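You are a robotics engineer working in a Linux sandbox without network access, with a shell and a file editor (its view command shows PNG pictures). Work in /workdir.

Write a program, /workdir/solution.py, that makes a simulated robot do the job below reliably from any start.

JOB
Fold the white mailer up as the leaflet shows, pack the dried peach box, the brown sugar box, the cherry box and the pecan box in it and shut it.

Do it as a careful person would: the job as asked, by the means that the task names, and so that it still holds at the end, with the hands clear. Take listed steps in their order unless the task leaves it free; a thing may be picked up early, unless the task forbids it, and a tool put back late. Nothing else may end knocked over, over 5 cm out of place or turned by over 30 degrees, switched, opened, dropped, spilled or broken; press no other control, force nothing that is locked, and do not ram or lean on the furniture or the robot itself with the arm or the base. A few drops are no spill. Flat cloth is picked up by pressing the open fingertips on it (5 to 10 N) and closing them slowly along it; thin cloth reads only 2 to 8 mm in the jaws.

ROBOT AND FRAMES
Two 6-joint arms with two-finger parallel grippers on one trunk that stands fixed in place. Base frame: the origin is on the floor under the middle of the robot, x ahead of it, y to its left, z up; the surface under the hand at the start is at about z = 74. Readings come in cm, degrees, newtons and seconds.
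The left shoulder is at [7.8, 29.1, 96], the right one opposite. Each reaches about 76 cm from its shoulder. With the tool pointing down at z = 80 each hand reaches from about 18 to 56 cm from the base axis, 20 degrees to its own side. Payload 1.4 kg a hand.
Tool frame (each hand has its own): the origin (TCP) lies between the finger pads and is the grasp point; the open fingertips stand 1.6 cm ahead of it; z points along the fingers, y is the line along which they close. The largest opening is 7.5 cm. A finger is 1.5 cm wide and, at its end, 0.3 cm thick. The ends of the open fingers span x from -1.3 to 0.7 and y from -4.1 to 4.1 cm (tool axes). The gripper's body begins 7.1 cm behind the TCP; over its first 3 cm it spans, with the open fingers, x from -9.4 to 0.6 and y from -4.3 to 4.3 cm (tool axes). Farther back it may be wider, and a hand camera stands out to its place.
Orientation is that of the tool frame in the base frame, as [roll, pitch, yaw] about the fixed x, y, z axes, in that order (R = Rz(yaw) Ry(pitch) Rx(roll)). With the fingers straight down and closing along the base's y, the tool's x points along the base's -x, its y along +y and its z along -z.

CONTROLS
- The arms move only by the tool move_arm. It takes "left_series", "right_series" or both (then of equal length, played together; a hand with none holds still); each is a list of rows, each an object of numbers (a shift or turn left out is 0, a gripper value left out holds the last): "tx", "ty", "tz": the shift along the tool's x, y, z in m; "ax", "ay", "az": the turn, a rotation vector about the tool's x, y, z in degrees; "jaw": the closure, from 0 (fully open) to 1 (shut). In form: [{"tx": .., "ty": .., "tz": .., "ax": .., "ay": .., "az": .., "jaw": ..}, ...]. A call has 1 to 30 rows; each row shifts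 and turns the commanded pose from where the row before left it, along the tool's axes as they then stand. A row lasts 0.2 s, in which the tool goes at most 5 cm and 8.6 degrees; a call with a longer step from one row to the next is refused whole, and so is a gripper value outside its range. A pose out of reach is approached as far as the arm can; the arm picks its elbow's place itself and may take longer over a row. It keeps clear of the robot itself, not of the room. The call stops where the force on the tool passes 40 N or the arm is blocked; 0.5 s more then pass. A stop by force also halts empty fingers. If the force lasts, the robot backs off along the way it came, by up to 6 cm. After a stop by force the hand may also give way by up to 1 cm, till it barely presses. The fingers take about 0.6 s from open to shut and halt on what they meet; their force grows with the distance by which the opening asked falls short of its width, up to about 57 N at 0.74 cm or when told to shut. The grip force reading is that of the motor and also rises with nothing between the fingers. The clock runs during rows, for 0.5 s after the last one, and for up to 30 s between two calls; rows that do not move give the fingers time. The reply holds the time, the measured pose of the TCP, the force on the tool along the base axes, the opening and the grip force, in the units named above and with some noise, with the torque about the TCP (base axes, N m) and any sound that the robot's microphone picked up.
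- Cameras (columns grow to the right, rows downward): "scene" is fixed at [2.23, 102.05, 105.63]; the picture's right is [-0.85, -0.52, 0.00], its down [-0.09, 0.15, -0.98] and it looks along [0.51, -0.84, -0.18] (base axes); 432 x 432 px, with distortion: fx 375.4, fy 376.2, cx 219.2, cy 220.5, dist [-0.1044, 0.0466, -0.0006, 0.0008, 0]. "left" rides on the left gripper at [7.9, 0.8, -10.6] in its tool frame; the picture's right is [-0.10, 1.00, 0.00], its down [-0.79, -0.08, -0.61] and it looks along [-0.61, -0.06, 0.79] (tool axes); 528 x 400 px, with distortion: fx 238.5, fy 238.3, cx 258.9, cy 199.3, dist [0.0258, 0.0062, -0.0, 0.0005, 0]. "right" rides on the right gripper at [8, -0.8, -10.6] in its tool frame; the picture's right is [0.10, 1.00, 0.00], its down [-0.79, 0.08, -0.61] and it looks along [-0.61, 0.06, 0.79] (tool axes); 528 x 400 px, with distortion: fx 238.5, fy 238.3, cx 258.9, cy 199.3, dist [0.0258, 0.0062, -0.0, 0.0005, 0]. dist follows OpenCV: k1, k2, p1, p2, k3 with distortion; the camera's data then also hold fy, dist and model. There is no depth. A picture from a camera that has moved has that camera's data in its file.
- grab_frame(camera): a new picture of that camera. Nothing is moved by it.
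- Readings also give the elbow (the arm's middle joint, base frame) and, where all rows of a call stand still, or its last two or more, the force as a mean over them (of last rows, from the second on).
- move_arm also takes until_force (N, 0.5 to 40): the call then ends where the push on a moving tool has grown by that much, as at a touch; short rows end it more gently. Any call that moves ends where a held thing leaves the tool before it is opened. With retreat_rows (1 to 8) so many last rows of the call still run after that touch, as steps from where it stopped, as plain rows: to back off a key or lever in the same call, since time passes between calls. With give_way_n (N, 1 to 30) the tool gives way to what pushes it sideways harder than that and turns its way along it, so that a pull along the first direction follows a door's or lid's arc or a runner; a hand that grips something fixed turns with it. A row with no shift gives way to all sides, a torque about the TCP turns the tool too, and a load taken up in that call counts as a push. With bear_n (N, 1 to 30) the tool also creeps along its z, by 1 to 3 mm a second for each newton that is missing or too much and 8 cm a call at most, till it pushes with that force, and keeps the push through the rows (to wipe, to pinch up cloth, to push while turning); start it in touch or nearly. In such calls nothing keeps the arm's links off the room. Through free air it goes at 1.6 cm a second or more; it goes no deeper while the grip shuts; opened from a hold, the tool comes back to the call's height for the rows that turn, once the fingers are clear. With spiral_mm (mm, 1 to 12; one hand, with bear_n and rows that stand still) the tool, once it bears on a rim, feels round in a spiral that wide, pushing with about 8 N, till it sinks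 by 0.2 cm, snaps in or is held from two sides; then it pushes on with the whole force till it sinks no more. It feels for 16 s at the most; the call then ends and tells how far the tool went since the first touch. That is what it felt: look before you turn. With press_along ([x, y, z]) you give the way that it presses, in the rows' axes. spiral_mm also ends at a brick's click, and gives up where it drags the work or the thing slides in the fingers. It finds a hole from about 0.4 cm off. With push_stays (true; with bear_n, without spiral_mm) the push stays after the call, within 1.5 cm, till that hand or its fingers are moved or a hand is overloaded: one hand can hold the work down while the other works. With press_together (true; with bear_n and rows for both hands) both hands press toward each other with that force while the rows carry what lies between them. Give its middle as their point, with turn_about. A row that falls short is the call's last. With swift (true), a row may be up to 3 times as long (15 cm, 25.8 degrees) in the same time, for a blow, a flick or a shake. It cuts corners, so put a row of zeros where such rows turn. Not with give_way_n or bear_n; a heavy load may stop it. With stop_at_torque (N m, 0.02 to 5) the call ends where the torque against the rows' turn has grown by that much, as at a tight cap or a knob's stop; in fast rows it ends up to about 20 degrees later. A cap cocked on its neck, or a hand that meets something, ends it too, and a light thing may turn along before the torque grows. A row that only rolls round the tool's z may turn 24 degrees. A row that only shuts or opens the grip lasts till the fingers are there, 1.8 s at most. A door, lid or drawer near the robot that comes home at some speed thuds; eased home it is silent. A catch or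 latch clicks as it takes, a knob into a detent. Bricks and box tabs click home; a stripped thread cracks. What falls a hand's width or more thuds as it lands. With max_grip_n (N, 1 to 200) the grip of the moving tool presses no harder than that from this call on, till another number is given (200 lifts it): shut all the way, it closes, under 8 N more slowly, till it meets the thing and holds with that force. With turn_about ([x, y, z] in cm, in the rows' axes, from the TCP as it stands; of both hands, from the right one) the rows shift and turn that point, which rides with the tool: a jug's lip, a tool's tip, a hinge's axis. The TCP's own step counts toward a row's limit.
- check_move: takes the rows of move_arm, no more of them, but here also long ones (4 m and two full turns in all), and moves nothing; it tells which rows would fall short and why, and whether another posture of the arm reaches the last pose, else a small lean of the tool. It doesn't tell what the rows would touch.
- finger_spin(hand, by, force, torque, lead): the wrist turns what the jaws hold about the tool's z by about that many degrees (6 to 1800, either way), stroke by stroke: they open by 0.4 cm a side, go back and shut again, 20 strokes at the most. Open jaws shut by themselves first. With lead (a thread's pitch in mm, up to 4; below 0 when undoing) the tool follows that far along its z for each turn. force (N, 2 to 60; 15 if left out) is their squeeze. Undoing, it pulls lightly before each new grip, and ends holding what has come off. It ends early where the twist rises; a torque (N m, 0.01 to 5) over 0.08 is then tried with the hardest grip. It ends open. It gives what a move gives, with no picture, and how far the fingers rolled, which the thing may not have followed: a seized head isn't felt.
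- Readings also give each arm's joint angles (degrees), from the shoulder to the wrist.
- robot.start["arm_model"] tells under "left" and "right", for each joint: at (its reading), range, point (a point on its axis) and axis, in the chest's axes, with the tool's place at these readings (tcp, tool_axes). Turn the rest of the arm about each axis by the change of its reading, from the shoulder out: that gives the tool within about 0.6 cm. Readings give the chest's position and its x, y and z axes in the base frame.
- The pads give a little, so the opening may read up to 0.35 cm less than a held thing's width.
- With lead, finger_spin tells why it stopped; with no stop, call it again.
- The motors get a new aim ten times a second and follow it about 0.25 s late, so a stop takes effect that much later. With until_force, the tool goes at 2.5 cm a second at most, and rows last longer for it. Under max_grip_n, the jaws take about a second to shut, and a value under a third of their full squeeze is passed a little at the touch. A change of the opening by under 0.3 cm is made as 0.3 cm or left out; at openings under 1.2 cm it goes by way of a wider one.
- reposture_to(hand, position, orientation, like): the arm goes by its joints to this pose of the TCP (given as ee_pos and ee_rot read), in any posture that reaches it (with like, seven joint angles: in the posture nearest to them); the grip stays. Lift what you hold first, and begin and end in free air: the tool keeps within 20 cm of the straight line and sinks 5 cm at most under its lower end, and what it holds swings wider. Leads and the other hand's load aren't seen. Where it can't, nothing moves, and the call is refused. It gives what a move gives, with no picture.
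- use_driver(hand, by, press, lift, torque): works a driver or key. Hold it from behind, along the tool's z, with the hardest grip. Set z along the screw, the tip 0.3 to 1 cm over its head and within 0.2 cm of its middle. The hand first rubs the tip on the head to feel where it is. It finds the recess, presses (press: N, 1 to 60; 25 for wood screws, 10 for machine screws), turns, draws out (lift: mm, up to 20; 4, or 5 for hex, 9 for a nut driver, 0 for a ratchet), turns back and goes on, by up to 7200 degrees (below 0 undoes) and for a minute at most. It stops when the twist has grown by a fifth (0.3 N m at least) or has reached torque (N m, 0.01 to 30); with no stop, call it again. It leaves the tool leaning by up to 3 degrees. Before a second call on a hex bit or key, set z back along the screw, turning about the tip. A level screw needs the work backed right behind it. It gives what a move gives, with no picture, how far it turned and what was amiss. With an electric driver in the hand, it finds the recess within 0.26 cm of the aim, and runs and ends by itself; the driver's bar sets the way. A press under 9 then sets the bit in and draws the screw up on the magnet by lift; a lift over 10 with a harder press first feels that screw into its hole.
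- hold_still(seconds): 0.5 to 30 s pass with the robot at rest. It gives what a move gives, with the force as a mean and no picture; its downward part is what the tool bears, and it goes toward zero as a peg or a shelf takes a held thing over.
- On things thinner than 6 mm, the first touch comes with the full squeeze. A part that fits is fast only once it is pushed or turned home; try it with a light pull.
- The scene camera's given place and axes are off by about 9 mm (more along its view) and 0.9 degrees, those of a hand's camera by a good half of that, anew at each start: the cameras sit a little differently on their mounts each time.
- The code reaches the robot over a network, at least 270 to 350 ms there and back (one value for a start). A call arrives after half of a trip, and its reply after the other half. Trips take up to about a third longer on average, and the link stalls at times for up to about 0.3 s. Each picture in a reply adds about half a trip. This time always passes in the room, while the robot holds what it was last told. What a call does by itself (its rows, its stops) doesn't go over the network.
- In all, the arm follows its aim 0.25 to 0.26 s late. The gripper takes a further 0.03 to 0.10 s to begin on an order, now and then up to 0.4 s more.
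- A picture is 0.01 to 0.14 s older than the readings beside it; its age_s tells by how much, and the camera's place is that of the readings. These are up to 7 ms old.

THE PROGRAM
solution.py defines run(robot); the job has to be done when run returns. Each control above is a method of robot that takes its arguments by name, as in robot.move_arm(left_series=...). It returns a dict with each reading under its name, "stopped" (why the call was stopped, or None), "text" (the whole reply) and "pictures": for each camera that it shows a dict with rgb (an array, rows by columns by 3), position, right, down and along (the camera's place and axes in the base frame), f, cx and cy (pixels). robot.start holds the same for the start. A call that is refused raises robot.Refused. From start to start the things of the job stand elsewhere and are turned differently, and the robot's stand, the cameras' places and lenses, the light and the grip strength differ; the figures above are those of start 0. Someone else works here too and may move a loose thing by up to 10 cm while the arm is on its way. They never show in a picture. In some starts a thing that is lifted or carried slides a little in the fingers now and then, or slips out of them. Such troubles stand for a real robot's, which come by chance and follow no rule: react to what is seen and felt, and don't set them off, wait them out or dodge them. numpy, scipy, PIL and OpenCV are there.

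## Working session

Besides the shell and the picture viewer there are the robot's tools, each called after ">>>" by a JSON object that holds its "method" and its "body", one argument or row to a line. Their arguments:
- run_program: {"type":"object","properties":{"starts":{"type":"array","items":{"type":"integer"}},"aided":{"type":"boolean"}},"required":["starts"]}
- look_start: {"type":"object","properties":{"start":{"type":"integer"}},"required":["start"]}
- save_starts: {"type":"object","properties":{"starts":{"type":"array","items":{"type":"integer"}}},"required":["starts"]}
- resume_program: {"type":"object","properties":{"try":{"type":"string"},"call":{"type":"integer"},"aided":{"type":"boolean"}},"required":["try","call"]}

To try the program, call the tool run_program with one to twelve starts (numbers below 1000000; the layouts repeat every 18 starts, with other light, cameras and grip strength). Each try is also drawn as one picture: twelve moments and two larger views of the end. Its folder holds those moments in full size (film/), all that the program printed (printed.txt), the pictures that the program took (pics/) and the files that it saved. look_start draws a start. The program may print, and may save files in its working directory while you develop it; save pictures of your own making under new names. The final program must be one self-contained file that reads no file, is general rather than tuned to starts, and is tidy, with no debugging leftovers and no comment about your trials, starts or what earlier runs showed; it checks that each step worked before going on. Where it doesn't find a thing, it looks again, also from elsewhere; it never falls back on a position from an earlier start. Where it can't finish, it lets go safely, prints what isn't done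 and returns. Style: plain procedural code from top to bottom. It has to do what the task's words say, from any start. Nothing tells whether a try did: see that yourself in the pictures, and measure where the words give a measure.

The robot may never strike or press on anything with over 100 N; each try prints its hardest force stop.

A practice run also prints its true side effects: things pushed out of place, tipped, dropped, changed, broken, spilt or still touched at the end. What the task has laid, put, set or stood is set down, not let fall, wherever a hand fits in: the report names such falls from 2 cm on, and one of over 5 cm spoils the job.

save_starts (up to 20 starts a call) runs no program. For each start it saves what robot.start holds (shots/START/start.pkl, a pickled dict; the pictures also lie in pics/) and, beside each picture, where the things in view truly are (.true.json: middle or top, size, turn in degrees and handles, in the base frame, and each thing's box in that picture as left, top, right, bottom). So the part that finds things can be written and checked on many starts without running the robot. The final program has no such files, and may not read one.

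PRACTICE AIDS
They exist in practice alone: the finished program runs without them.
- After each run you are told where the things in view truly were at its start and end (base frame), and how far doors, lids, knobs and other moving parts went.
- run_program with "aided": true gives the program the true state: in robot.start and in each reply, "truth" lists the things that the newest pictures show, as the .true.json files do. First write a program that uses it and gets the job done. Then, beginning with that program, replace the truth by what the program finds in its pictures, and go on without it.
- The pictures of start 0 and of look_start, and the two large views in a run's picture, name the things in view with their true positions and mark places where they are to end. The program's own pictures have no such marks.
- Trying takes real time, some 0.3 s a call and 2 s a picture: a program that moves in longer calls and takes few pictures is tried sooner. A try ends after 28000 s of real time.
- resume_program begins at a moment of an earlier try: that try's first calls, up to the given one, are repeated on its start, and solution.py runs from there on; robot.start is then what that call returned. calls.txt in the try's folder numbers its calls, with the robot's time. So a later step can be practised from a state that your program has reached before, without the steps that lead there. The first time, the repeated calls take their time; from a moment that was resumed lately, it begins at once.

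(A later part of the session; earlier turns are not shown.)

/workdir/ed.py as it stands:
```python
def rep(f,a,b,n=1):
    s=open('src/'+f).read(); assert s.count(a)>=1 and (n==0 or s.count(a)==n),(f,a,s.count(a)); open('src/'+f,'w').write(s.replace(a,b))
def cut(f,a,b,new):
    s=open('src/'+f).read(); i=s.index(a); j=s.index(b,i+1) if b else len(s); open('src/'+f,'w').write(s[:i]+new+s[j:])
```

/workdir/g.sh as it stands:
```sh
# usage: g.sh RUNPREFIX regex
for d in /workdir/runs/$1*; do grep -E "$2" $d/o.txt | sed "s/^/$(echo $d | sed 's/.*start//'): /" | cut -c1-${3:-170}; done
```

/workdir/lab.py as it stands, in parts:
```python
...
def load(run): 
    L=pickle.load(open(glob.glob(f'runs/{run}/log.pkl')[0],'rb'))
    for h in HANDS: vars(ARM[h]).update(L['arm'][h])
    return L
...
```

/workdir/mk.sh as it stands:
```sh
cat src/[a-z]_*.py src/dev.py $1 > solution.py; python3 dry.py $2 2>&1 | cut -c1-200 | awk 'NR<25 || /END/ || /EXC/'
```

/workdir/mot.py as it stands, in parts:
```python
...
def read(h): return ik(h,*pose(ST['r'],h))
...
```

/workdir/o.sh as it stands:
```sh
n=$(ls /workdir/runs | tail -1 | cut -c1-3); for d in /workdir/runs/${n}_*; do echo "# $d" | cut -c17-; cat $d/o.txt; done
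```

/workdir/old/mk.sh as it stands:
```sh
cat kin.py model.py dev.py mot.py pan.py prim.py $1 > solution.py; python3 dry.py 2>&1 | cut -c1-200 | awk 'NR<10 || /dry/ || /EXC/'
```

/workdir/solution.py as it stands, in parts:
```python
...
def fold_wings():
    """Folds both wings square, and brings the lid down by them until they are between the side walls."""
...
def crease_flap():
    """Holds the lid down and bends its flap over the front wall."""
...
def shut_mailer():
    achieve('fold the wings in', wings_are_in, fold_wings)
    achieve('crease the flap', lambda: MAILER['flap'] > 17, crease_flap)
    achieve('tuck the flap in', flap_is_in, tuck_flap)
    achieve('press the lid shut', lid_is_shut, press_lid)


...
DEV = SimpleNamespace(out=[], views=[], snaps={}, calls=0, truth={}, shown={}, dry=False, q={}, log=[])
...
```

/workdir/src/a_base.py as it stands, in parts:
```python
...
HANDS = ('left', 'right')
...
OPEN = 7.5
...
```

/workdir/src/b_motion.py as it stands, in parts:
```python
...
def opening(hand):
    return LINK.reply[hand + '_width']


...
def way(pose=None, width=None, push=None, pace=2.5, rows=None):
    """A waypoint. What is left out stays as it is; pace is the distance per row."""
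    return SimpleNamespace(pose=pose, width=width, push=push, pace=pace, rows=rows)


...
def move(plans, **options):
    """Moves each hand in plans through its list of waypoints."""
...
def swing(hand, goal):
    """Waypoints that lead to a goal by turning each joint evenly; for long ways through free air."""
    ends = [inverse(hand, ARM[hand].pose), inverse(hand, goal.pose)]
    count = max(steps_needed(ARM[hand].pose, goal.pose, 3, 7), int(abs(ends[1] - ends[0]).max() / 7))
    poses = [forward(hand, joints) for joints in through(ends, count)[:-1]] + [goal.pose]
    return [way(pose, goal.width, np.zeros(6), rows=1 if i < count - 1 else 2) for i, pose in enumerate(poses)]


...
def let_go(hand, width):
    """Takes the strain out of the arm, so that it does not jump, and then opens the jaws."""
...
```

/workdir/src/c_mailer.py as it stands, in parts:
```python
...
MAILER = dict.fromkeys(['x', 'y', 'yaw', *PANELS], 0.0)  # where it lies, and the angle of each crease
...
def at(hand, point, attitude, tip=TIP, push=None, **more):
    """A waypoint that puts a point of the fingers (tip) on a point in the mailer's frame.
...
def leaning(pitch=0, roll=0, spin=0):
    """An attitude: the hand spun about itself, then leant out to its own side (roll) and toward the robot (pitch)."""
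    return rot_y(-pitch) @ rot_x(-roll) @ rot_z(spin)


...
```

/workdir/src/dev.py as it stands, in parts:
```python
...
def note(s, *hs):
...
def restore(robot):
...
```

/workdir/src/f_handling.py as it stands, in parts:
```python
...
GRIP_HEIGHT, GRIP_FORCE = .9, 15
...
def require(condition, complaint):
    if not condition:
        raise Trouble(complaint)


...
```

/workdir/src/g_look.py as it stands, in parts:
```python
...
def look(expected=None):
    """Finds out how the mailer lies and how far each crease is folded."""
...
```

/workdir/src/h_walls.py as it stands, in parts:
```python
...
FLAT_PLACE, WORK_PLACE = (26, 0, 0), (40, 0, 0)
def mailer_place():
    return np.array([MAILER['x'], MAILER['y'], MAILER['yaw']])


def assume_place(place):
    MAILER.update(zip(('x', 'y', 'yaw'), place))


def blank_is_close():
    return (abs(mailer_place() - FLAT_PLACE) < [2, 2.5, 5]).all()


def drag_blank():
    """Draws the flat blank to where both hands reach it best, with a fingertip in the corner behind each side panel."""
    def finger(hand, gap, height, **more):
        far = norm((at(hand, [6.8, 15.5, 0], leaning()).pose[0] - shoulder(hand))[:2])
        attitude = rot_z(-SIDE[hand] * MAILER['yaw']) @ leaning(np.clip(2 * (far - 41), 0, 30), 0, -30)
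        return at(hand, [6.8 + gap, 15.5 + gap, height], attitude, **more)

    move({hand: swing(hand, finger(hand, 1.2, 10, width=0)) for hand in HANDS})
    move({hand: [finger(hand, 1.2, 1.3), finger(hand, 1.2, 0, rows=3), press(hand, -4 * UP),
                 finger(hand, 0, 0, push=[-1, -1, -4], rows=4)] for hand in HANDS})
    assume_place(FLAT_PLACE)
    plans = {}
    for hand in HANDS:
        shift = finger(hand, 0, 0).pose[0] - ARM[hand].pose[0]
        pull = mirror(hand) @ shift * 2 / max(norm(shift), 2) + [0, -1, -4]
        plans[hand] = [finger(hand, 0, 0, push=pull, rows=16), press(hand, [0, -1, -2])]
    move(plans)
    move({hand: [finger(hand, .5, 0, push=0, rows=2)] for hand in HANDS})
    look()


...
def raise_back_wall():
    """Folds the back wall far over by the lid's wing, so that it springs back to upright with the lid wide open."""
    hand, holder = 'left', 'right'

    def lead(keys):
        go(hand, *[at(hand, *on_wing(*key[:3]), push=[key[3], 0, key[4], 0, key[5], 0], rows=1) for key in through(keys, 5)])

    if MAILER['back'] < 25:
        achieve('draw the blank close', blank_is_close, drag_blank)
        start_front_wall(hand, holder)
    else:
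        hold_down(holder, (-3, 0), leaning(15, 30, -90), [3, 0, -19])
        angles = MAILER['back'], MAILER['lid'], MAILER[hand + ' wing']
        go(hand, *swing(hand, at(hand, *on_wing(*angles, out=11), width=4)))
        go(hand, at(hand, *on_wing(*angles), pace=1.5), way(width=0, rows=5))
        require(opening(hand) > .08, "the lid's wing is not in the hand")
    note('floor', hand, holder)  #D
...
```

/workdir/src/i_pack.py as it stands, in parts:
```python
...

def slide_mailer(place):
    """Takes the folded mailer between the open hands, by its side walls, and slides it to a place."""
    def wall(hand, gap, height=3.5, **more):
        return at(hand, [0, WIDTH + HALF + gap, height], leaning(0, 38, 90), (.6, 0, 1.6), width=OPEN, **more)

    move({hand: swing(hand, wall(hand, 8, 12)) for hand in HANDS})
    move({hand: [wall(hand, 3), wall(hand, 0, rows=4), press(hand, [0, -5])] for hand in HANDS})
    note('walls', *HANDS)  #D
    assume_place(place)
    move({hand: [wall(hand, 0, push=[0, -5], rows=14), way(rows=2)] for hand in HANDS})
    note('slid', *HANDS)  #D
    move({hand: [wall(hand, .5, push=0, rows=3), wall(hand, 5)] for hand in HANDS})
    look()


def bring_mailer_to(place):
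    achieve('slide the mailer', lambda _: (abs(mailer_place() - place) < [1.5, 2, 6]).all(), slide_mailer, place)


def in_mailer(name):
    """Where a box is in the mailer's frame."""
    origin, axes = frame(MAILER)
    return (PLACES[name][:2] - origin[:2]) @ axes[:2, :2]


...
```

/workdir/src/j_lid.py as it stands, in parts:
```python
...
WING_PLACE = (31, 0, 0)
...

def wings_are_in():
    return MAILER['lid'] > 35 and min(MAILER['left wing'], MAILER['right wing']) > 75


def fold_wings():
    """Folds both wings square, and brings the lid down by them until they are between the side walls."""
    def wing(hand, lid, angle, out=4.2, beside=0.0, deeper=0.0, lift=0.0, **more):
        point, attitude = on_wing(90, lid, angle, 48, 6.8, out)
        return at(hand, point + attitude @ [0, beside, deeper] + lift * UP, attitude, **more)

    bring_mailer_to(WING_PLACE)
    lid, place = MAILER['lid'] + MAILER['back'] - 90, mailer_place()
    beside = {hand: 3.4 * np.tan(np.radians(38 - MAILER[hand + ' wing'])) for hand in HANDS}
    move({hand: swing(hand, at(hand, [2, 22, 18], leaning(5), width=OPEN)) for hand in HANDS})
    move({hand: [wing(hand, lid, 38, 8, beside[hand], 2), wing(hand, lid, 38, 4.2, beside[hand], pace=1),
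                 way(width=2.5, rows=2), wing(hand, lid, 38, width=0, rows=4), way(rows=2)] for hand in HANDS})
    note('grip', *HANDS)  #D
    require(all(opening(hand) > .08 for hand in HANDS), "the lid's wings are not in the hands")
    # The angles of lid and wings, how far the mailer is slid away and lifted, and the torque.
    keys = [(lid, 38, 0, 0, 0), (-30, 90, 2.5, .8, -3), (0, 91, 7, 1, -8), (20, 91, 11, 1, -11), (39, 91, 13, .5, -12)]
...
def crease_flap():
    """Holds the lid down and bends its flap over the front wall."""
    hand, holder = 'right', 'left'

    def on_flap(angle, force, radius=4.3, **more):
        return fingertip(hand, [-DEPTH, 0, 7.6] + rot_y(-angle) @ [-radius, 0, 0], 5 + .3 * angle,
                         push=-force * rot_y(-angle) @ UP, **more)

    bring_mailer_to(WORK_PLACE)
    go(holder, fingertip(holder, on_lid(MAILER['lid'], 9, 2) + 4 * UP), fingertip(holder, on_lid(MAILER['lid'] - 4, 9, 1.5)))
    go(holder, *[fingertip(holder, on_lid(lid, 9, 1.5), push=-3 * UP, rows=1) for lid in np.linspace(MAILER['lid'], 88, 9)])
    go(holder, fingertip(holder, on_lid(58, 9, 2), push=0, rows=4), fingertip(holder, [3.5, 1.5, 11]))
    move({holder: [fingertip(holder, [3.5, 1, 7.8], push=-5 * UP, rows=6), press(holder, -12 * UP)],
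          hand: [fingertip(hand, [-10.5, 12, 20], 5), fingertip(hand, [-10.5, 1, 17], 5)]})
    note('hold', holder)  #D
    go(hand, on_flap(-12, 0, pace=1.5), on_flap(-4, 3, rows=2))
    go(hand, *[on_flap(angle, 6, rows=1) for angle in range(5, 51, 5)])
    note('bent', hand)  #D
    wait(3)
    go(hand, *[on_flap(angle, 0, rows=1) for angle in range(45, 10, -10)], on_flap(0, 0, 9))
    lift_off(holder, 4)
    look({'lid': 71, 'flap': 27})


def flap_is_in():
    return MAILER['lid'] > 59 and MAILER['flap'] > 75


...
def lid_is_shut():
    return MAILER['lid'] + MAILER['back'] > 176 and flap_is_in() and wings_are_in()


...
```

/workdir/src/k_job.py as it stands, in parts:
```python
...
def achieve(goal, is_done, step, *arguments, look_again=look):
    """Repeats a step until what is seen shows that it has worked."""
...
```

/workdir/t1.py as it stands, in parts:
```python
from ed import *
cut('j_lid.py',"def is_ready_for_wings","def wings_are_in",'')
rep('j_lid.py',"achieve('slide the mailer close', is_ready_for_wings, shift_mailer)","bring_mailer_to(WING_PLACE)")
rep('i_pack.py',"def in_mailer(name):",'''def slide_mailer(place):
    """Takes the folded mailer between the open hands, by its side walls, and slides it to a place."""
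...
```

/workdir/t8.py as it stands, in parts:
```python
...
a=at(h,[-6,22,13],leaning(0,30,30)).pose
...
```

```bash
cd /workdir; export OMP_NUM_THREADS=1; cat > st.py <<'E'
import pickle,numpy as np,glob,sys
# usage: st.py PREFIX tag... : true mailer pose at the first line with each tag
for d in sorted(glob.glob(f'runs/{sys.argv[1]}*')):
    L=pickle.load(open(d+'/calls.pkl','rb'))['log']; s=d[-2:]
    for tag in sys.argv[2:]:
        c=[int(l.split()[0]) for l in open(d+'/o.txt') if tag in l and l[0].isdigit()]
        if not c: s+=' | -'; continue
        t={}; [t.update(e[3]) for e in L if e[0]<=c[0]]
        s+=' | '+' '.join(f'{t.get(k,0):.1f}' for k in ('x','y','yaw'))
    print(s)
E
python3 st.py 088 "== seat" "== shift" "== fold_wings" "== crease" "== tuck" "== press"; python3 st.py 092 "== seat" "== shift" "== fold_wings" "== crease" "== tuck" "== press"
```

```text
14 | - | 31.0 -0.3 -0.6 | 39.4 -0.6 -3.4 | 39.2 -0.6 -3.4 | 39.3 -0.5 -3.4 | 39.3 -0.5 -3.4
17 | - | 30.4 0.1 -0.6 | 39.2 -0.1 -5.8 | 39.1 0.0 -5.7 | 39.1 0.0 -5.7 | 39.1 0.0 -5.7
18 | - | 30.3 0.1 0.0 | 39.8 -0.4 -9.2 | 39.8 -0.4 -9.2 | 40.3 -0.2 -10.4 | 40.3 -0.3 -10.4
19 | - | 31.2 0.1 0.6 | 41.5 -0.8 -9.8 | 41.6 -0.8 -9.8 | 42.3 -0.9 -11.0 | 42.3 -0.9 -11.0
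20 | - | 31.7 0.2 0.0 | 40.1 -0.1 -5.7 | 40.1 -0.1 -5.7 | 40.4 0.0 -6.3 | 40.4 0.0 -6.3
22 | - | 31.3 0.4 0.0 | 39.7 0.1 -2.9 | 39.6 0.1 -2.3 | 39.6 0.2 -2.9 | 39.6 0.2 -2.9
23 | - | 32.1 0.0 -0.6 | 40.7 -0.5 -5.1 | 40.6 -0.5 -4.6 | 40.9 -0.3 -5.7 | 40.9 -0.3 -5.7
24 | - | 30.9 -0.1 -0.6 | 39.2 -0.5 -5.1 | 39.2 -0.5 -5.1 | 39.3 -0.4 -5.1 | 39.3 -0.5 -5.1
25 | - | 30.0 -0.1 0.0 | 38.6 -0.4 -4.0 | 38.6 -0.5 -4.0 | 38.9 -0.4 -5.1 | 38.9 -0.4 -5.1
26 | - | 30.9 0.1 0.0 | 39.3 -0.1 -4.6 | 39.4 -0.2 -4.6 | 39.5 -0.1 -5.1 | 39.5 -0.1 -5.1
27 | - | 30.1 0.7 0.6 | 39.0 0.4 -6.3 | 39.0 0.3 -6.3 | 39.4 0.5 -7.5 | 39.4 0.5 -7.5
t3 | - | 32.1 0.2 -0.6 | 40.1 0.0 -5.7 | 39.6 0.1 -3.4 | 39.8 0.2 -4.0 | 39.8 0.2 -4.0
28 | 40.7 0.0 -1.7 | 31.6 -0.1 -0.6 | 44.1 -0.5 -1.7 | 44.2 -0.5 -1.7 | 45.1 -3.7 5.7 | 44.3 -6.0 24.3
29 | 41.0 0.3 0.0 | 31.3 0.0 0.0 | 40.9 -0.4 -6.3 | 40.9 -0.5 -6.3 | 41.7 -0.5 -6.9 | 41.6 -0.5 -6.9
30 | 40.6 -0.3 -2.3 | 31.0 0.2 0.6 | 39.6 0.1 -4.0 | 39.5 0.1 -4.0 | 40.0 0.2 -4.6 | 40.0 0.2 -4.6
31 | 40.1 -0.1 -2.3 | 31.0 0.0 -0.6 | 38.9 -0.3 -5.1 | 38.9 -0.3 -5.1 | 39.2 -0.1 -6.3 | 39.2 -0.2 -6.3
32 | - | - | - | - | - | -
33 | 40.8 -0.3 -1.7 | 31.0 -0.1 0.0 | 40.4 -0.8 -8.6 | 40.5 -0.8 -8.6 | 41.1 -0.8 -9.2 | 41.1 -0.8 -9.2
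34 | 40.4 0.8 -3.4 | 31.1 0.1 0.6 | 39.9 0.0 -5.1 | 39.9 0.0 -5.1 | 40.1 0.1 -5.7 | 40.1 0.1 -5.7
35 | 40.4 0.7 -2.3 | 30.5 0.2 0.0 | 39.2 -0.1 -4.0 | 39.0 0.0 -4.0 | 39.3 0.1 -4.6 | 39.2 0.1 -4.6
36 | 40.3 -0.2 -1.1 | 30.4 -0.2 0.0 | 40.3 -0.9 -6.9 | 40.3 -0.9 -6.9 | 40.5 -0.8 -8.0 | 40.5 -0.8 -8.0
37 | 40.7 -0.4 -1.7 | 31.4 0.1 0.6 | 41.3 -0.9 -2.9 | 41.3 -0.9 -3.4 | 41.8 -0.8 -3.4 | 41.8 -0.8 -3.4
38 | 41.7 0.1 -2.3 | 31.8 0.1 0.0 | 40.4 -0.1 -4.6 | 40.4 -0.1 -4.0 | 40.7 0.0 -5.1 | 40.7 0.0 -5.1
39 | 41.1 1.2 -3.4 | 31.6 0.4 0.0 | 41.0 0.0 -4.0 | 41.1 -0.1 -4.6 | 41.4 0.0 -5.1 | 41.4 0.0 -4.6
```

```bash
cd /workdir; export OMP_NUM_THREADS=1; sed -n 14,19p old/src_092/j_lid.py; python3 - <<'E'
from ed import *
cut('i_pack.py','def slide_mailer','def in_mailer','')
rep('h_walls.py','''def blank_is_close():
    return (abs(mailer_place() - FLAT_PLACE) < [2, 2.5, 5]).all()
''','''def mailer_is_at(place):
    return (abs(mailer_place() - place) < [1.8, 2.5, 5]).all()
''')
rep('h_walls.py','def drag_blank():','def drag_blank(place):')
rep('h_walls.py','"""Draws the flat blank to where both hands reach it best, with a fingertip in the corner behind each side panel."""','"""Draws the flat blank to a place, with a fingertip in the corner behind each side panel."""')
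rep('h_walls.py','    assume_place(FLAT_PLACE)\n','    assume_place(place)\n')
rep('h_walls.py',"blank_is_close, drag_blank)","mailer_is_at, drag_blank, FLAT_PLACE)")
rep('j_lid.py','def wings_are_in():','''def slide_open_mailer(place):
    """Takes the open mailer by both side walls and slides it to a place."""
    def wall(hand, height, **more):
        return at(hand, [-1, 9.45, height], leaning(5), **more)

    move({hand: swing(hand, wall(hand, 13, width=3.5)) for hand in HANDS})
    move({hand: [wall(hand, 5.5, pace=1.5), way(width=0, rows=5)] for hand in HANDS}, max_grip_n=GRIP_FORCE)
    note('walls', *HANDS)  #D
    require(all(.6 < opening(hand) < 1.3 for hand in HANDS), 'the side walls are not in the hands')
    assume_place(place)
    move({hand: [wall(hand, 5.8, rows=12), wall(hand, 5.5, rows=2)] for hand in HANDS})
    for hand in HANDS:
        let_go(hand, 3)
    look()


def square_up_mailer():
    """Pushes the half-shut mailer to the working place by its back or front wall, and then by both side walls."""
    def finger(hand, x, y, z=3.5, **more):
        return at(hand, [x, y, z], leaning(0, 44, 90), (.6, 0, 1.6), **more)

    if mailer_is_at(WORK_PLACE):
        return
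    end = np.sign(MAILER['x'] - WORK_PLACE[0] + 1)
    move({hand: swing(hand, finger(hand, 8.5 * end, 18, 12, width=0)) for hand in HANDS})
    move({hand: [finger(hand, 8.5 * end, 13), finger(hand, 8.5 * end, 7.5), finger(hand, 6.7 * end, 7.5, rows=3)]
          for hand in HANDS})
    note('behind', *HANDS)  #D
    assume_place([WORK_PLACE[0], MAILER['y'], 0])
    move({hand: [finger(hand, 6.7 * end, 7.5, push=[-end], rows=10), way(rows=2), finger(hand, 8 * end, 7.5, push=0, rows=2),
                 finger(hand, 8 * end, 13), finger(hand, 0, 13, width=OPEN), finger(hand, 0, 10.5, rows=3)] for hand in HANDS})
    note('along', *HANDS)  #D
    assume_place(WORK_PLACE)
    move({hand: [finger(hand, 0, 10, push=[0, -6], rows=8), way(rows=3), finger(hand, 0, 10.5, push=0, rows=3),
                 finger(hand, 0, 15)] for hand in HANDS})
    look()


def wings_are_in():''')
rep('j_lid.py',"    bring_mailer_to(WING_PLACE)\n","    achieve('slide the mailer close', mailer_is_at, slide_open_mailer, WING_PLACE)\n")
rep('j_lid.py',"    bring_mailer_to(WORK_PLACE)\n","    square_up_mailer()\n",2)
E
sh mk.sh x0.py | grep -v FAR; grep -n "== pack" runs/100_start40/o.txt
```

```text
def is_ready_for_wings():
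    return (abs(mailer_place() - WING_PLACE) < [1.5, 2, 5]).all()


The mailer is folded, packed and shut.
SLAB make_room:1757>set_boxes_aside:1752>park:963>set_down:931>carry:925 4.0 right 1
SLAB make_room:1757>set_boxes_aside:1752>park:963>set_down:932 3.0 right 6
SLAB fold_mailer:1772>raise_front_wall:1345 3.9 left 9
END real 9 cpu 9 706
49:539 == pack 
53:579 == pack [look lbe+23 rfe+15] 
57:619 == pack [look lbe+18 rfe+14] 
61:659 == pack [look lbe+19 rfe+13] 
```

```bash
cd /workdir; cat > x1.py <<'E'
def main(robot):
    global WORK_PLACE
    restore(robot)
    WORK_PLACE = (44.5, 1.5, -4)
    fold_wings()
    WORK_PLACE = (36, 2, 0)
    square_up_mailer()
    WORK_PLACE = (40, 0, 0)
    crease_flap()
    WORK_PLACE = (44, -3, 0)
    square_up_mailer()
    WORK_PLACE = (40, 0, 0)
    shut_mailer()
E
cat src/[a-z]_*.py src/dev.py x1.py > solution.py; sed -n 655,660p runs/100_start40/calls.txt | cut -c1-100
```

```text
655 997.4 s grab_frame
656 997.9 s check_move
657 1001.0 s move_arm
658 1001.4 s grab_frame
659 1001.9 s grab_frame
660 1004.5 s check_move
```

>>> {"method": "resume_program", "body": {
  "try": "100_start40",
  "call": 657,
  "aided": true
}}

```text
start 40: the program ran to its end; ended at 1368 s after 214 calls; force stops 0; side effects: none; picture: runs/101_start40/film.png
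truly, at the start (base frame, cm): white mailer middle [35.0, 4.5, 74.1], turned -104.0 degrees; dried peach box middle [52.9, 28.7, 75.2], turned 97.0 degrees; white mailer inside top [35.4, 4.4, 74.3], turned -104.0 degrees; brown sugar box middle [48.5, -17.5, 75.2], turned -8.0 degrees; cherry box middle [50.8, 41.7, 75.0], turned 81.0 degrees; pecan box middle [63.7, -20.7, 75.0], turned 120.0 degrees; white mailer left front ear middle [28.6, 18.8, 74.1], turned to -0.0 degrees (shut 90.0, open 0.0); white mailer left wall top middle [39.3, 21.5, 74.2], turned to 0.0 degrees (shut 90.0, open 0.0); white mailer left outer wall middle [38.3, 17.6, 74.2], turned to 0.0 degrees (shut 90.0, open 0.0); white mailer left inner wall middle [40.2, 25.3, 74.2], turned to 0.0 degrees (shut 90.0, open 0.0); white mailer left back ear middle [47.4, 14.1, 74.2], turned to 0.0 degrees (shut 90.0, open 0.0); white mailer front wall middle [25.5, 6.9, 74.1], turned to 0.0 degrees (shut 90.0, open 0.0); white mailer back wall middle [44.5, 2.1, 74.2], turned to 0.0 degrees (shut 90.0, open 0.0); white mailer left lid wing middle [56.7, 10.9, 74.2], turned to 0.0 degrees (shut 90.0, open 0.0); white mailer right inner wall middle [29.7, -16.2, 74.2], turned to 0.0 degrees (shut 90.0, open 0.0); white mailer right front ear middle [22.6, -5.0, 74.2], turned to 0.0 degrees (shut 90.0, open 0.0)
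truly, at the end (base frame, cm): white mailer right wall top middle [40.0, -9.3, 81.4], turned to 92.2 degrees (shut 90.0, open 0.0); white mailer left wall top middle [39.9, 9.8, 81.4], turned to 91.7 degrees (shut 90.0, open 0.0); white mailer right lid wing middle [40.2, -8.5, 78.5], turned to 89.2 degrees (shut 90.0, open 0.0); white mailer right outer wall middle [40.0, -9.6, 77.8], turned to 89.6 degrees (shut 90.0, open 0.0); white mailer left lid wing middle [40.1, 9.0, 78.5], turned to 89.2 degrees (shut 90.0, open 0.0); white mailer right inner wall middle [40.0, -8.9, 77.8], turned to 87.2 degrees (shut 90.0, open 0.0); white mailer left outer wall middle [39.9, 10.1, 77.8], turned to 89.6 degrees (shut 90.0, open 0.0); white mailer left inner wall middle [39.9, 9.4, 77.8], turned to 87.7 degrees (shut 90.0, open 0.0); white mailer lid middle [40.0, 0.3, 81.2], turned to 91.5 degrees (shut 90.0, open 0.0); white mailer back wall middle [46.1, 0.3, 77.8], turned to 90.7 degrees (shut 90.0, open 0.0); white mailer front wall middle [33.8, 0.2, 77.8], turned to 89.6 degrees (shut 90.0, open 0.0)
truly, parts that move: white mailer left front ear turns from 90 (shut) to 0 (open) degrees: -0 at the start, -75.9 to 165.1 on the way, 89.6 at the end; white mailer left wall top turns from 90 (shut) to 0 (open) degrees: 0 at the start, 0 to 97.6 on the way, 91.7 at the end; white mailer left outer wall turns from 90 (shut) to 0 (open) degrees: 0 at the start, 0 to 90.5 on the way, 89.6 at the end; white mailer left inner wall turns from 90 (shut) to 0 (open) degrees: 0 at the start, 0 to 110.2 on the way, 87.7 at the end; white mailer left back ear turns from 90 (shut) to 0 (open) degrees: 0 at the start, -78.9 to 163.4 on the way, 89.6 at the end; white mailer front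 wall turns from 90 (shut) to 0 (open) degrees: 0 at the start, 0 to 160.7 on the way, 89.6 at the end; white mailer back wall turns from 90 (shut) to 0 (open) degrees: 0 at the start, 0 to 161.8 on the way, 90.7 at the end; white mailer left lid wing turns from 90 (shut) to 0 (open) degrees: 0 at the start, 0 to 89.6 on the way, 89.2 at the end
```

```bash
cd /workdir; sh o.sh | cut -c1-200
```

```text
101_start40
657 from 100_start40 F=89 B=89 L=-49 lfe=90 lbe=90 lO=90 lt=93 lI=86 lW=22 rfe=90 rbe=90 rO=90 rt=94 rI=86 M(41.2 0.2 0.0 -1.1) 
661 walls l(-0.9 9.6 5.4) e(0.1 0.1 -0.1) F(-0 -0 1) w0.92 r(-1.3 9.5 4.8) e(-0.3 -0.0 -0.7) F(-0 1 4) w0.88 
677 == slide_open_mailer [look lbe+16 rfe+13] M(31.3 0.1 0.0 0.6) 
681 grip L=-54 lW=39 rW=39 M(31.5 0.6 0.2 1.1) l(10.2 12.4 14.1) e(0.5 0.5 0.3) F(-3 -2 -7) w0.2 r(9.7 12.1 14.0) e(0.1 0.2 0.1) F(-2 -2 -5) w0.2 
685 wings L=-7 lW=88 rW=94 M(38.3 -0.1 0.3 4.0) l(1.7 8.9 15.3) e(-0.2 0.4 0.1) F(0 -0 3) w0.2 r(1.6 8.6 14.8) e(-0.3 0.0 -0.4) F(1 0 2) w0.2 
689 wings L=14 M(44.5 -0.1 0.2 2.3) l(-1.4 8.8 10.9) e(-0.1 0.2 0.3) F(1 -0 2) w0.2 r(-1.6 8.7 10.1) e(-0.2 0.1 -0.4) F(1 0 2) w0.2 
697 on L=34 rW=88 M(44.4 0.2 0.0 1.7) r(-3.2 0.7 17.4) e(-0.3 -0.3 0.7) F(0 -1 -5) w5.0 
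705 down L=77 T=-20 M(44.1 0.4 0.0 -0.6) r(-8.4 2.3 9.6) e(0.1 1.2 -0.5) F(-1 -1 -3) w7.51 
717 == fold_wings [look lbe+16 rfe+12] L=54 T=-7 M(44.1 0.8 0.0 -1.7) 
721 behind M(43.6 0.8 0.0 -1.7) l(6.8 7.9 3.6) e(0.1 -0.1 0.5) F(0 -0 -0) r(6.7 8.0 3.0) e(-0.0 0.1 -0.1) F(0 -1 -0) 
723 along M(35.4 0.9 0.0 0.0) l(-0.4 11.1 3.2) e(-0.4 0.1 0.1) F(1 -1 -1) w7.45 r(-0.5 11.0 3.0) e(-0.5 0.0 -0.1) F(1 -0 0) w7.51 
735 == square_up_mailer [look lbe+12 rfe+16] L=51 M(35.4 2.1 0.0 0.6) 
739 behind M(35.7 2.0 0.0 0.6) l(-6.9 7.9 3.4) e(-0.2 -0.0 0.3) F(1 -1 -1) r(-7.1 7.8 3.0) e(-0.3 -0.1 -0.1) F(1 -0 -1) 
741 along M(41.2 2.2 0.0 0.6) l(-0.1 10.9 3.3) e(-0.1 -0.0 0.2) F(0 0 -0) w7.48 r(-0.1 11.0 3.1) e(-0.1 0.1 0.0) F(0 -0 0) w7.51 
753 == square_up_mailer [look lbe+12 rfe+18] M(41.2 0.3 0.0 0.6) 
761 hold B=91 L=88 l(3.0 2.0 7.9) e(-0.5 0.9 0.1) F(1 -2 -15) 
765 bent F=91 L=87 T=52 r(-9.5 0.7 4.2) e(-0.5 0.7 -0.0) F(8 -5 -11) 
780 == crease_flap [look lbe+12 rfe+18] L=70 T=28 
784 behind l(-6.9 8.2 3.2) e(-0.2 0.2 0.1) F(1 -3 -3) r(-6.9 7.9 2.7) e(-0.2 -0.0 -0.3) F(0 0 0) 
786 along M(45.0 0.3 0.0 0.6) l(-0.1 11.2 3.6) e(-0.1 0.3 0.5) F(1 -2 -2) w7.48 r(-0.2 11.2 3.1) e(-0.2 0.2 0.0) F(1 -2 -1) w7.48 
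798 == square_up_mailer [look lbe+12 rfe+19] L=69 M(45.0 -2.7 0.0 0.6) 
802 behind M(44.6 -2.7 0.0 0.6) l(6.8 8.2 3.7) e(0.0 0.3 0.6) F(-0 -1 -0) r(6.8 7.9 2.9) e(0.1 -0.1 -0.2) F(-0 1 1) 
804 along M(39.6 -2.7 0.0 0.0) l(-0.3 11.1 3.4) e(-0.4 0.1 0.3) F(0 -1 -1) w7.51 r(-0.4 11.0 2.8) e(-0.3 0.0 -0.3) F(1 -0 1) w7.45 
816 == square_up_mailer [look lbe+12 rfe+22] L=68 M(39.6 0.2 0.0 0.6) 
822 (64, 55, 2) T=45 r(-11.3 -1.0 7.2) e(-0.6 0.4 -0.8) F(3 -0 1) 
824 (58, 80, 2) L=65 T=63 r(-10.3 -1.1 6.1) e(-1.5 0.4 -1.2) F(3 2 3) 
826 (54, 100, 2) L=58 T=90 r(-7.9 -1.2 6.0) e(-1.0 0.3 -0.9) F(2 1 3) 
828 (52, 112, 2) L=55 T=102 r(-6.6 -1.2 5.9) e(-1.0 0.3 -0.9) F(2 1 2) 
831 (50, 50, 0) L=52 T=58 M(39.9 0.2 0.0 0.6) r(-9.7 -1.9 12.3) e(0.1 -0.4 -0.2) F(-2 4 4) 
833 ready r(-5.1 -0.3 16.6) e(-0.2 0.2 -0.9) F(-1 1 2) w5.98 
835 (50, 65, 0, 6) T=65 r(-4.8 -0.6 14.9) e(-0.2 -0.1 -0.4) F(-2 2 4) w5.98 
837 (50, 90, 1, 6) L=55 T=83 r(-4.3 -0.5 13.0) e(-0.7 -0.0 -0.9) F(1 1 1) w6.02 
839 (50, 115, 3, 6) T=109 r(-2.6 -0.5 11.9) e(-0.7 0.0 -1.0) F(1 2 3) w6.02 
841 (58, 115, 3, 4.5) L=59 T=117 r(-2.8 -0.3 10.8) e(0.2 0.1 -0.2) F(1 1 3) w4.45 
843 (68, 107, 2, 4.5) L=66 T=112 r(-3.2 -0.5 9.6) e(0.5 0.0 0.4) F(1 -0 -0) w4.49 
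857 == tuck_flap [look lbe+12 rfe+24] T=105 
859 press F=90 L=92 T=88 r(-5.3 2.0 7.2) e(-0.8 0.9 -0.5) F(1 -2 -10) 
871 == press_lid [look lbe+12 lW-12 rfe+24] 
END real 433 cpu 21
```

```bash
cd /workdir; export OMP_NUM_THREADS=1; python3 - <<'E'
from ed import *
rep('j_lid.py',"finger(hand, 6.7 * end, 7.5, push=[-end], rows=10), way(rows=2), finger(hand, 8 * end, 7.5, push=0, rows=2),","finger(hand, 6.7 * end, 7.5, rows=10), way(rows=2), finger(hand, 8 * end, 7.5, rows=2),")
rep('j_lid.py'," and flap_is_in() and wings_are_in()"," and flap_is_in()")
E
sh g.sh 100 " roll163| click|== roll" 175 | sed 's/ e([^)]*)//g' | cut -c1-130
```

```text
40: 352 roll163 F=86 lt=95 lI=66 l(-1.2 9.0 2.6) F(1 -2 1) w3.94 
40: 362 click lt=80 lI=100 l(-0.4 9.7 3.3) F(0 -0 -4) w1.46 heard: click, click
40: 378 == roll_side_wall F=88 
40: 457 roll163 rt=95 rI=66 r(-1.2 8.4 2.1) F(1 -2 4) w3.98 
40: 465 click rt=80 rI=100 r(-0.8 9.0 2.2) F(0 1 -1) w1.5 heard: click, click
40: 483 == roll_side_wall 
41: 338 roll163 B=86 lI=66 l(-1.2 8.7 2.8) F(1 -2 0) w3.77 
41: 348 click lI=100 M(40.9 -1.9 0.0 -4.0) l(-0.9 9.5 2.6) F(0 1 -3) w1.51 heard: click, click
41: 364 == roll_side_wall F=88 B=88 lfe=90 lt=80 
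41: 447 roll163 r(-1.0 8.4 2.2) F(0 -1 2) w3.77 
41: 457 click rt=80 rI=100 r(-0.8 8.8 2.5) F(0 1 -2) w1.4 heard: click, click
41: 475 == roll_side_wall lI=97 
42: 356 roll163 lt=91 lI=72 l(-1.3 9.0 2.5) F(1 -2 2) w3.86 
42: 364 click lt=80 lI=100 M(40.3 -1.3 0.0 -4.6) l(-0.8 9.7 2.8) F(-0 0 -3) w1.52 heard: click, click
42: 380 == roll_side_wall F=88 lfe=90 
42: 459 roll163 rt=97 rI=64 M(40.8 0.5 0.1 -2.3) r(-0.6 8.1 2.4) F(0 -1 2) w3.86 
42: 463 STOP left rt=80 rI=99 heard: click, click
42: 469 click r(-0.0 8.7 2.8) F(-0 1 -3) w1.36 
42: 487 == roll_side_wall lI=98 
43: 346 roll163 lt=96 lI=65 l(-1.0 9.0 2.5) F(0 -3 3) w3.96 
43: 358 click lt=80 lI=100 M(39.3 -1.3 0.0 -4.0) l(-0.8 9.8 2.5) F(0 -0 -2) w1.56 heard: click, click
43: 374 == roll_side_wall [look B+3] F=88 
43: 455 roll163 r(-0.8 8.4 2.4) F(0 -2 1) w3.87 
43: 465 click rt=80 rI=100 r(-0.5 9.0 2.6) F(0 1 -2) w1.43 heard: click, click
43: 483 == roll_side_wall lI=97 
44: 348 roll163 F=86 lt=91 lI=72 l(-1.1 9.0 2.6) F(1 -3 1) w3.86 
44: 356 click lt=80 lI=100 M(40.0 -1.1 0.0 -4.6) l(-0.6 9.8 2.6) F(-0 -0 -1) w1.51 heard: click, click
44: 372 == roll_side_wall F=88 
44: 453 roll163 r(-0.8 8.5 2.5) F(0 -2 2) w3.86 
44: 461 click rI=100 r(-0.5 9.0 2.6) F(0 1 -3) w1.45 heard: click, click
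44: 479 == roll_side_wall rt=80 
45: 412 roll163 M(39.8 -0.1 0.1 -2.3) l(-0.9 8.9 2.9) F(1 -3 0) w3.76 
45: 422 click lt=80 lI=100 l(-0.7 9.7 2.8) F(0 -0 -2) w1.52 heard: click, click
45: 438 == roll_side_wall F=88 B=88 
45: 519 roll163 r(-0.4 7.4 2.3) F(-0 -0 1) w3.78 
45: 531 click rt=80 rI=100 M(41.0 2.1 0.0 0.0) r(-0.5 8.2 2.5) F(0 2 -3) w1.36 heard: click, click
45: 549 == roll_side_wall 
46: 350 roll163 l(-0.8 9.0 2.8) F(1 -3 1) w3.84 
46: 362 click lt=81 lI=100 M(40.0 -1.3 0.0 -4.6) l(-0.4 9.7 3.4) F(0 -0 -5) w1.48 heard: click, click
46: 378 == roll_side_wall F=88 
46: 457 roll163 rt=99 rI=62 r(-0.8 7.8 2.4) F(0 -1 2) w3.95 
46: 469 click rt=80 rI=100 r(-0.6 8.5 2.6) F(0 2 -2) w1.34 heard: click, click
46: 487 == roll_side_wall 
47: 341 roll163 lI=67 l(-1.2 8.9 2.5) F(1 -3 3) w3.97 
47: 349 click lt=80 lI=100 l(-1.1 9.8 2.4) F(0 -0 -0) w1.54 heard: click, click
47: 365 == roll_side_wall F=88 
47: 444 roll163 lt=83 rt=91 rI=72 M(40.8 0.1 0.1 -1.7) r(-1.0 8.4 2.3) F(1 -2 2) w3.92 
47: 456 click r(-0.4 9.1 2.8) F(-0 1 -3) w1.45 heard: click, click
47: 474 == roll_side_wall 
48: 377 roll163 l(-0.9 9.2 2.7) F(1 -3 -0) w3.86 
48: 389 click lt=80 lI=100 l(-0.6 9.8 2.9) F(0 -0 -2) w1.52 heard: click, click
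48: 405 == roll_side_wall F=88 
48: 486 roll163 r(-1.3 8.8 2.3) F(1 -2 2) w3.71 
48: 498 click rt=80 rI=100 r(-0.4 9.1 2.7) F(-0 1 -3) w1.48 heard: click, click
48: 516 == roll_side_wall 
49: 358 roll163 lt=92 lI=70 l(-1.1 9.0 2.7) F(1 -3 1) w3.87 
49: 366 click lt=80 lI=100 l(-0.6 9.7 3.2) F(0 -0 -4) w1.5 heard: click, click
49: 382 == roll_side_wall F=88 
49: 461 roll163 rt=97 rI=65 r(-1.0 8.6 2.4) F(1 -2 3) w3.99 
49: 471 click rt=80 rI=100 r(-0.5 9.2 2.7) F(-0 0 -2) w1.47 heard: click, click
49: 489 == roll_side_wall lI=97 
50: 292 roll163 l(-0.8 9.3 2.8) F(0 -3 1) w3.89 
50: 304 click lt=80 lI=100 M(40.2 -1.6 0.0 -3.4) l(-0.6 9.9 2.8) F(-0 -1 -1) w1.57 heard: click, click
50: 320 == roll_side_wall [look B+3] F=88 
50: 403 roll163 rI=67 r(-1.2 8.8 2.3) F(1 -3 4) w4.0 
50: 413 click rI=100 r(-0.6 9.4 2.7) F(0 -0 -2) w1.51 heard: click, click
50: 431 == roll_side_wall rt=81 
51: 412 roll163 lt=95 lI=67 l(-1.2 9.0 2.6) F(1 -3 1) w3.9 
51: 426 click lt=80 lI=100 M(40.5 -1.1 0.0 -3.4) l(-0.5 9.8 3.1) F(0 -0 -4) w1.52 heard: click, click
51: 442 == roll_side_wall F=88 B=88 
51: 523 roll163 r(-0.9 8.5 2.4) F(1 -2 1) w3.82 
51: 533 click rt=80 rI=100 r(-0.8 9.0 2.6) F(1 1 -3) w1.44 heard: click, click
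51: 551 == roll_side_wall 
```

```bash
cd /workdir; sh g.sh 100 " put " 100 | awk '{print $1,$4,$5,$6,$7,$8,$9,$10}' | paste - - - - | cut -c1-200; sed -n 1,14p runs/100_start45/o.txt | cut -c1-150;  sed -n 1,14p runs/100_start51/o.txt | cut -c1-150
```

```text
40: (0.7 3.6)(41.8 3.8 75.5 179.0 0.0) 	40: (0.3 -3.5)(41.5 -3.4 75.5 0.0 0.0) 	40: (-0.0 3.5)(41.3 3.7 77.7 -1.0 0.0) 	40: (-0.2 -3.1)(41.1 -3.0 77.7 179.0 0.0) 
41: (0.3 3.7)(41.9 3.6 75.5 -2.0 0.0) 	41: (0.2 -3.6)(41.7 -3.7 75.5 179.0 0.0) 	41: (-0.1 3.6)(41.6 3.6 77.7 -1.0 0.0) 	41: (-0.1 -3.3)(41.4 -3.3 77.7 -2.0 0.0) 
42: (-0.2 -3.6)(46.0 46.1 75.2 73.0 0.0) 	42: (0.6 3.7)(40.7 -3.0 75.5 178.0 0.0) 	42: (-0.2 3.7)(41.0 4.3 77.7 178.0 0.0) 	42: (0.1 -3.5)(40.9 -2.8 77.7 -2.0 0.0) 
43: (0.7 3.7)(40.8 3.8 75.5 -1.0 0.0) 	43: (0.6 -3.6)(40.5 -3.4 75.5 -3.0 0.0) 	43: (0.2 3.5)(40.4 3.6 77.7 179.0 0.0) 	43: (0.3 -3.3)(40.3 -3.2 77.7 -180.0 0.0) 
44: (0.6 3.8)(41.4 4.1 75.5 -2.0 0.0) 	44: (0.3 -3.2)(40.8 -2.9 75.5 177.0 0.0) 	44: (0.1 3.3)(40.9 3.7 77.7 -3.0 0.0) 	44: (-0.1 -3.1)(40.4 -2.7 77.7 -2.0 0.0) 
45: (0.1 3.4)(41.0 5.6 75.5 179.0 0.0) 	45: (0.6 -3.3)(41.4 -1.2 75.5 0.0 0.0) 	45: (-0.2 3.3)(40.9 5.5 77.7 -179.0 0.0) 	45: (0.2 -3.3)(41.2 -1.0 77.7 -1.0 0.0) 
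46: (1.1 3.5)(42.0 3.8 75.5 175.0 0.0) 	46: (0.7 -3.5)(41.1 -3.1 75.5 176.0 0.0) 	46: (0.0 3.5)(40.8 3.9 77.7 176.0 0.0) 	46: (0.4 -3.4)(40.8 -3.0 77.7 176.0 0.0) 
47: (-0.1 3.6)(41.2 3.9 75.5 178.0 0.0) 	47: (0.7 -3.4)(41.6 -3.2 75.5 -1.0 0.0) 	47: (0.3 3.6)(41.5 3.9 77.7 178.0 0.0) 	47: (0.1 -3.6)(41.1 -3.2 77.7 -1.0 0.0) 
48: (0.2 3.7)(40.6 4.1 75.5 -2.0 0.0) M(40.3	48: (0.7 -3.3)(40.9 -3.0 75.5 177.0 0.0) 	48: (-0.0 3.5)(40.5 3.8 77.7 178.0 0.0) 	48: (0.2 -3.4)(40.4 -3.0 77.7 -2.0 0.0) 
49: (0.5 3.8)(40.4 3.8 75.5 179.0 0.0) 	49: (0.4 -3.3)(40.2 -3.4 75.5 0.0 0.0) 	49: (0.1 3.6)(40.1 3.6 77.7 -1.0 0.0) 	49: (0.1 -3.2)(39.9 -3.1 77.7 -2.0 0.0) 
50: (0.8 3.6)(41.7 2.7 75.5 -3.0 0.0) 	50: (0.7 -3.6)(41.6 -4.5 75.5 178.0 0.0) 	50: (0.0 3.0)(40.8 2.3 77.7 -1.0 0.0) 	50: (0.3 -3.5)(41.1 -4.4 77.7 178.0 0.0) 
51: (0.3 3.7)(41.6 3.7 75.5 -2.0 0.0) 	51: (0.9 -3.5)(42.0 -3.5 75.5 -2.0 0.0) 	51: (-0.2 3.6)(41.2 3.5 77.7 179.0 0.0) 	51: (0.4 -3.4)(41.6 -3.4 77.7 179.0 0.0) 
66 cal 79 0.6 tips 0.7 x 2.0 M(32.7 -8.9 0.0 -5.8) 
87 see cherry None 
90 see cherry None 
93 see cherry None 
93 TROUBLE the cherry box is not where it was park:958>pick_up:911>look_at_box:865 
129 held che 1.35 (-0.2 -0.0)(0.6 -0.3) 
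154 held dri 0.99 (-0.4 0.0)(0.2 0.7) 
179 held pec 0.74 (-0.2 0.0)(0.3 0.4) 
204 held bro 0.62 (-1.1 0.0)(0.2 0.6) 
221 == parked 
239 == drag_blank [look F+31] M(25.2 0.2 0.1 0.0) 
249 load (20.0 15.1 0.1) 
251 pried (20.1 13.1 4.8)(0.1 -4.2 -2.4) lW=47 
255 grip lW=40 l(20.4 11.7 2.6) e(-0.0 0.5 0.4) F(0 -2 -1) w0.2 
66 cal 79 0.4 tips 0.8 x 1.8 M(27.2 4.2 0.0 15.7) 
90 held dri 1.30 (-0.6 -0.0)(-0.6 -0.2) 
115 held pec 1.36 (0.0 0.0)(-0.3 -0.0) 
139 TROUBLE the cherry box is not in the hand park:958>pick_up:916>carry:926 
167 held che 0.68 (-0.4 -0.0)(-0.4 -0.0) 
206 held bro 1.17 (0.2 0.0)(-0.4 -0.2) 
223 == parked 
241 == drag_blank [look F+45] M(25.4 0.0 0.1 2.3) 
251 load (19.8 15.3 -0.0) 
253 pried (20.0 13.1 4.9)(0.6 -4.3 -2.4) lW=50 
257 grip lW=41 l(20.4 11.7 2.6) e(-0.0 0.6 0.4) F(1 -2 -1) w0.2 
279 floor F=30 B=42 L=8 lW=35 M(39.9 -0.6 0.0 0.6) l(13.8 11.6 11.9) e(-0.1 0.3 -0.3) F(0 -0 1) w0.2 r(-2.5 -0.1 0.6) e(0.4 -0.1 0.3) F(2 0 -19) 
281 break B=135 L=-80 lW=21 l(3.7 11.8 11.9) e(-2.0 0.1 -1.7) F(-9 1 -2) w0.23 
283 over B=162 L=-89 lbe=-78 lW=18 rbe=-78 l(-0.4 11.8 9.4) e(-0.4 0.2 0.4) F(1 -4 -20) w0.23 
```

```bash
cd /workdir; export OMP_NUM_THREADS=1; sh mk.sh x0.py | grep -v FAR; cat > final.sh <<'E'
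cat src/[a-z]_*.py | grep -v '#D$' | python3 -c "import sys; print(sys.stdin.read().rstrip())" > solution.py
python3 -m py_compile solution.py && wc solution.py; awk 'length>130 {print NR": "length}' solution.py | paste -s; python3 -m pyflakes solution.py 2>&1 | head
grep -nE "note\(|dev_|DEV|snap\(|fmt\(|traceback|open\(" solution.py
E
sh final.sh; awk 'length>120' solution.py | wc -l; python3 - <<'E'
import ast,builtins,collections
src=open('solution.py').read(); t=ast.parse(src)
loads=collections.Counter(n.id for n in ast.walk(t) if isinstance(n,ast.Name) and isinstance(n.ctx,ast.Load))
defs={n.name for n in ast.walk(t) if isinstance(n,(ast.FunctionDef,ast.ClassDef))}|{n.id for n in ast.walk(t) if isinstance(n,ast.Name) and isinstance(n.ctx,ast.Store)}|{a.asname or a.name for n in ast.walk(t) if isinstance(n,(ast.Import,ast.ImportFrom)) for a in n.names}|{n.arg for n in ast.walk(t) if isinstance(n,ast.arg)}|{n.name for n in ast.walk(t) if isinstance(n,ast.ExceptHandler)}
print('unused',[d for d in defs if not loads[d]]); print('undefined',[l for l in loads if l not in defs and not hasattr(builtins,l)])
for f in ast.walk(t):
    if isinstance(f,ast.FunctionDef):
        l={n.id for n in ast.walk(f) if isinstance(n,ast.Name) and isinstance(n.ctx,ast.Load)}
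        s={n.id for n in ast.walk(f) if isinstance(n,ast.Name) and isinstance(n.ctx,ast.Store)}|{a.arg for a in f.args.args}
        if s-l-{'_'}: print(f.name,s-l)
E
```

```text
The mailer is folded, packed and shut.
SLAB make_room:1757>set_boxes_aside:1752>park:963>set_down:931>carry:925 4.0 right 1
SLAB make_room:1757>set_boxes_aside:1752>park:963>set_down:932 3.0 right 6
SLAB fold_mailer:1772>raise_front_wall:1345 3.9 left 9
END real 9 cpu 9 706
 1758 11080 85252 solution.py
1641: 134	1649: 136
python3.13: No module named pyflakes
30
unused ['run', '_']
undefined []
```

```bash
cd /workdir; for f in src/[a-z]_*.py; do awk -v f=$(basename $f) 'length>120 && !/#D$/ {print f":"NR": "$0}' $f; done; ls v | head -40; ls v | wc -l
```

```text
d_calib.py:147:         offset = offsets[12 + peak] + .5 * np.clip((after - before) / np.maximum(4 * top - 2 * before - 2 * after, 1e-6), -1, 1)
e_goods.py:50:     for rough in sorted(spot_labels(view, LARGE, near, radius, base) + spot_labels(view, SMALL, near, radius, base))[::-1]:
e_goods.py:65:     """Gives each name the clearest box of its kind that is not another box. Of two alike, the first is the more vivid."""
f_handling.py:56:     """Looks from the hand's present pose, and if need be from beside it. Returns how far the box is from where it was."""
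g_look.py:26:     return SimpleNamespace(chart=chart, **dict(zip(('points', 'panel', 'normals', 'crease'), map(np.array, zip(*rows)))))
g_look.py:58:         pixels, inward, onward = project(view, np.array([points, inside, points + along]) + toward(poses, view.camera[0]))
g_look.py:115:             changes = [{name: 1, parent: 1}] if kind == 'inner' else [{name: 1}] + [{name: 1, 'lid': -1}] * (kind == 'back')
g_look.py:127:                 [(camera[0] + .15 * error[:3], turned(.4 * error[3:]) @ camera[1]) for camera, error in zip(cameras, errors)])
h_walls.py:66:                    push=rot_x(a) @ (np.interp(a, (20, 45), (force, 4.5)) * inward + np.interp(a, (0, 10), (-2, 1.8)) * UP))
h_walls.py:70:     move({hand: [pad(end, push=0, rows=3), pad(edge - 1.5 * inward + (end[2] + 2) * UP)], holder: [way(push=holding, rows=3)]})
h_walls.py:136:         go(hand, *[at(hand, *on_wing(*key[:3]), push=[key[3], 0, key[4], 0, key[5], 0], rows=1) for key in through(keys, 5)])
h_walls.py:186:     go(hand, against(start, 0, 1.5, 10), against(start, 1, 0, 3), *[against(a, 3) for a in np.linspace(start + 5, 134, 15)])
h_walls.py:208:         go(holder, *swing(holder, clamp(13, width=3.5)), clamp(4, pace=1.5), way(width=0, rows=5), press(holder, [0, 1, -11]))
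h_walls.py:269:     """Presses on the inner edges of both side walls with the sloping backs of the fingers, so that the tabs sit deep."""
h_walls.py:287:         return at(hand, point, rot_x(-roll) @ attitude, (.5, -width / 2 - .2, 1.6), push=[0, -inward, -down], width=width,
h_walls.py:298:         return at(hand, [-.8, 9.43 + 2.2 * sin(lean), 2.9], rot_x(lean) @ attitude, (.5, 0, 1.6), push=[0, -3, -down, torque],
h_walls.py:314:         # Once the wall is up, the finger is set anew close to the two creases at its top, so that the outer one gives first.
h_walls.py:315:         keys = [(0, 0, 5.5, 40, 0, 0, 0), (14, 45, 5.2, 40, 1, -1, 0), (45, 46, 5, 35, 1.5, 0, 0), (86, 46, 5, 25, 1.5, 1, 0),
h_walls.py:324:     keys = [(97, 78, 4.6, -38, 3, 0, 0), (122, 98, 4.4, -26, 3, 0, 0), (140, 100, 4.6, -8, 5, 0, 0), (150, 100, 5, 16, 6, 0, 0),
i_pack.py:16:         return at(hand, [.5 * (size == LARGE), 3.3 * side * SIDE[hand], base + GRIP_HEIGHT + lift], leaning(pitch), pace=2)
j_lid.py:46:                  finger(hand, 8 * end, 13), finger(hand, 0, 13, width=OPEN), finger(hand, 0, 10.5, rows=3)] for hand in HANDS})
j_lid.py:96:     go('right', *[fingertip('right', on_lid(lid, 11.3, 1), 0, 25, 1, OPEN, push=-5 * UP, rows=1) for lid in range(53, 78, 4)])
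j_lid.py:111:     go(holder, fingertip(holder, on_lid(MAILER['lid'], 9, 2) + 4 * UP), fingertip(holder, on_lid(MAILER['lid'] - 4, 9, 1.5)))
j_lid.py:112:     go(holder, *[fingertip(holder, on_lid(lid, 9, 1.5), push=-3 * UP, rows=1) for lid in np.linspace(MAILER['lid'], 88, 9)])
j_lid.py:135:         return at(hand, on_lid(lid, LID, -.5, flap, FLAP), leaning(20, 35, -90), (0, .73, -.2), width=0, push=[force], **more)
j_lid.py:138:         return fingertip(hand, on_lid(lid, LID, -.5, flap, 4.2), 38, 35, -1, width, push=-force * rot_y(90 - lid - flap) @ UP, **more)
j_lid.py:142:             move({hand: [waypoint(*key, rows=1) for key in through(pair, 6)], holder: [press(holder, [-pair[1][2]], 6)]})
j_lid.py:147:     move({holder: [fingertip(holder, [9, -.5, 14]), fingertip(holder, [8.3, -.5, 5], -4), fingertip(holder, [7.2, -.5, 5], -4, rows=3)],
j_lid.py:156:     lead(on_face, [(50, 35, 0, 6), (50, 65, 0, 6), (50, 90, 1, 6), (50, 115, 3, 6), (58, 115, 3, 4.5), (68, 107, 2, 4.5)])
j_lid.py:157:     move({hand: [on_face(68, 100, 0, 6, rows=4), fingertip(hand, [-9, 0, 12], 38, 35, -1, OPEN)], holder: [press(holder, 0, 4)]})
a.png
b.png
m.png
mosaic.png
s1.png
s2.png
6
```

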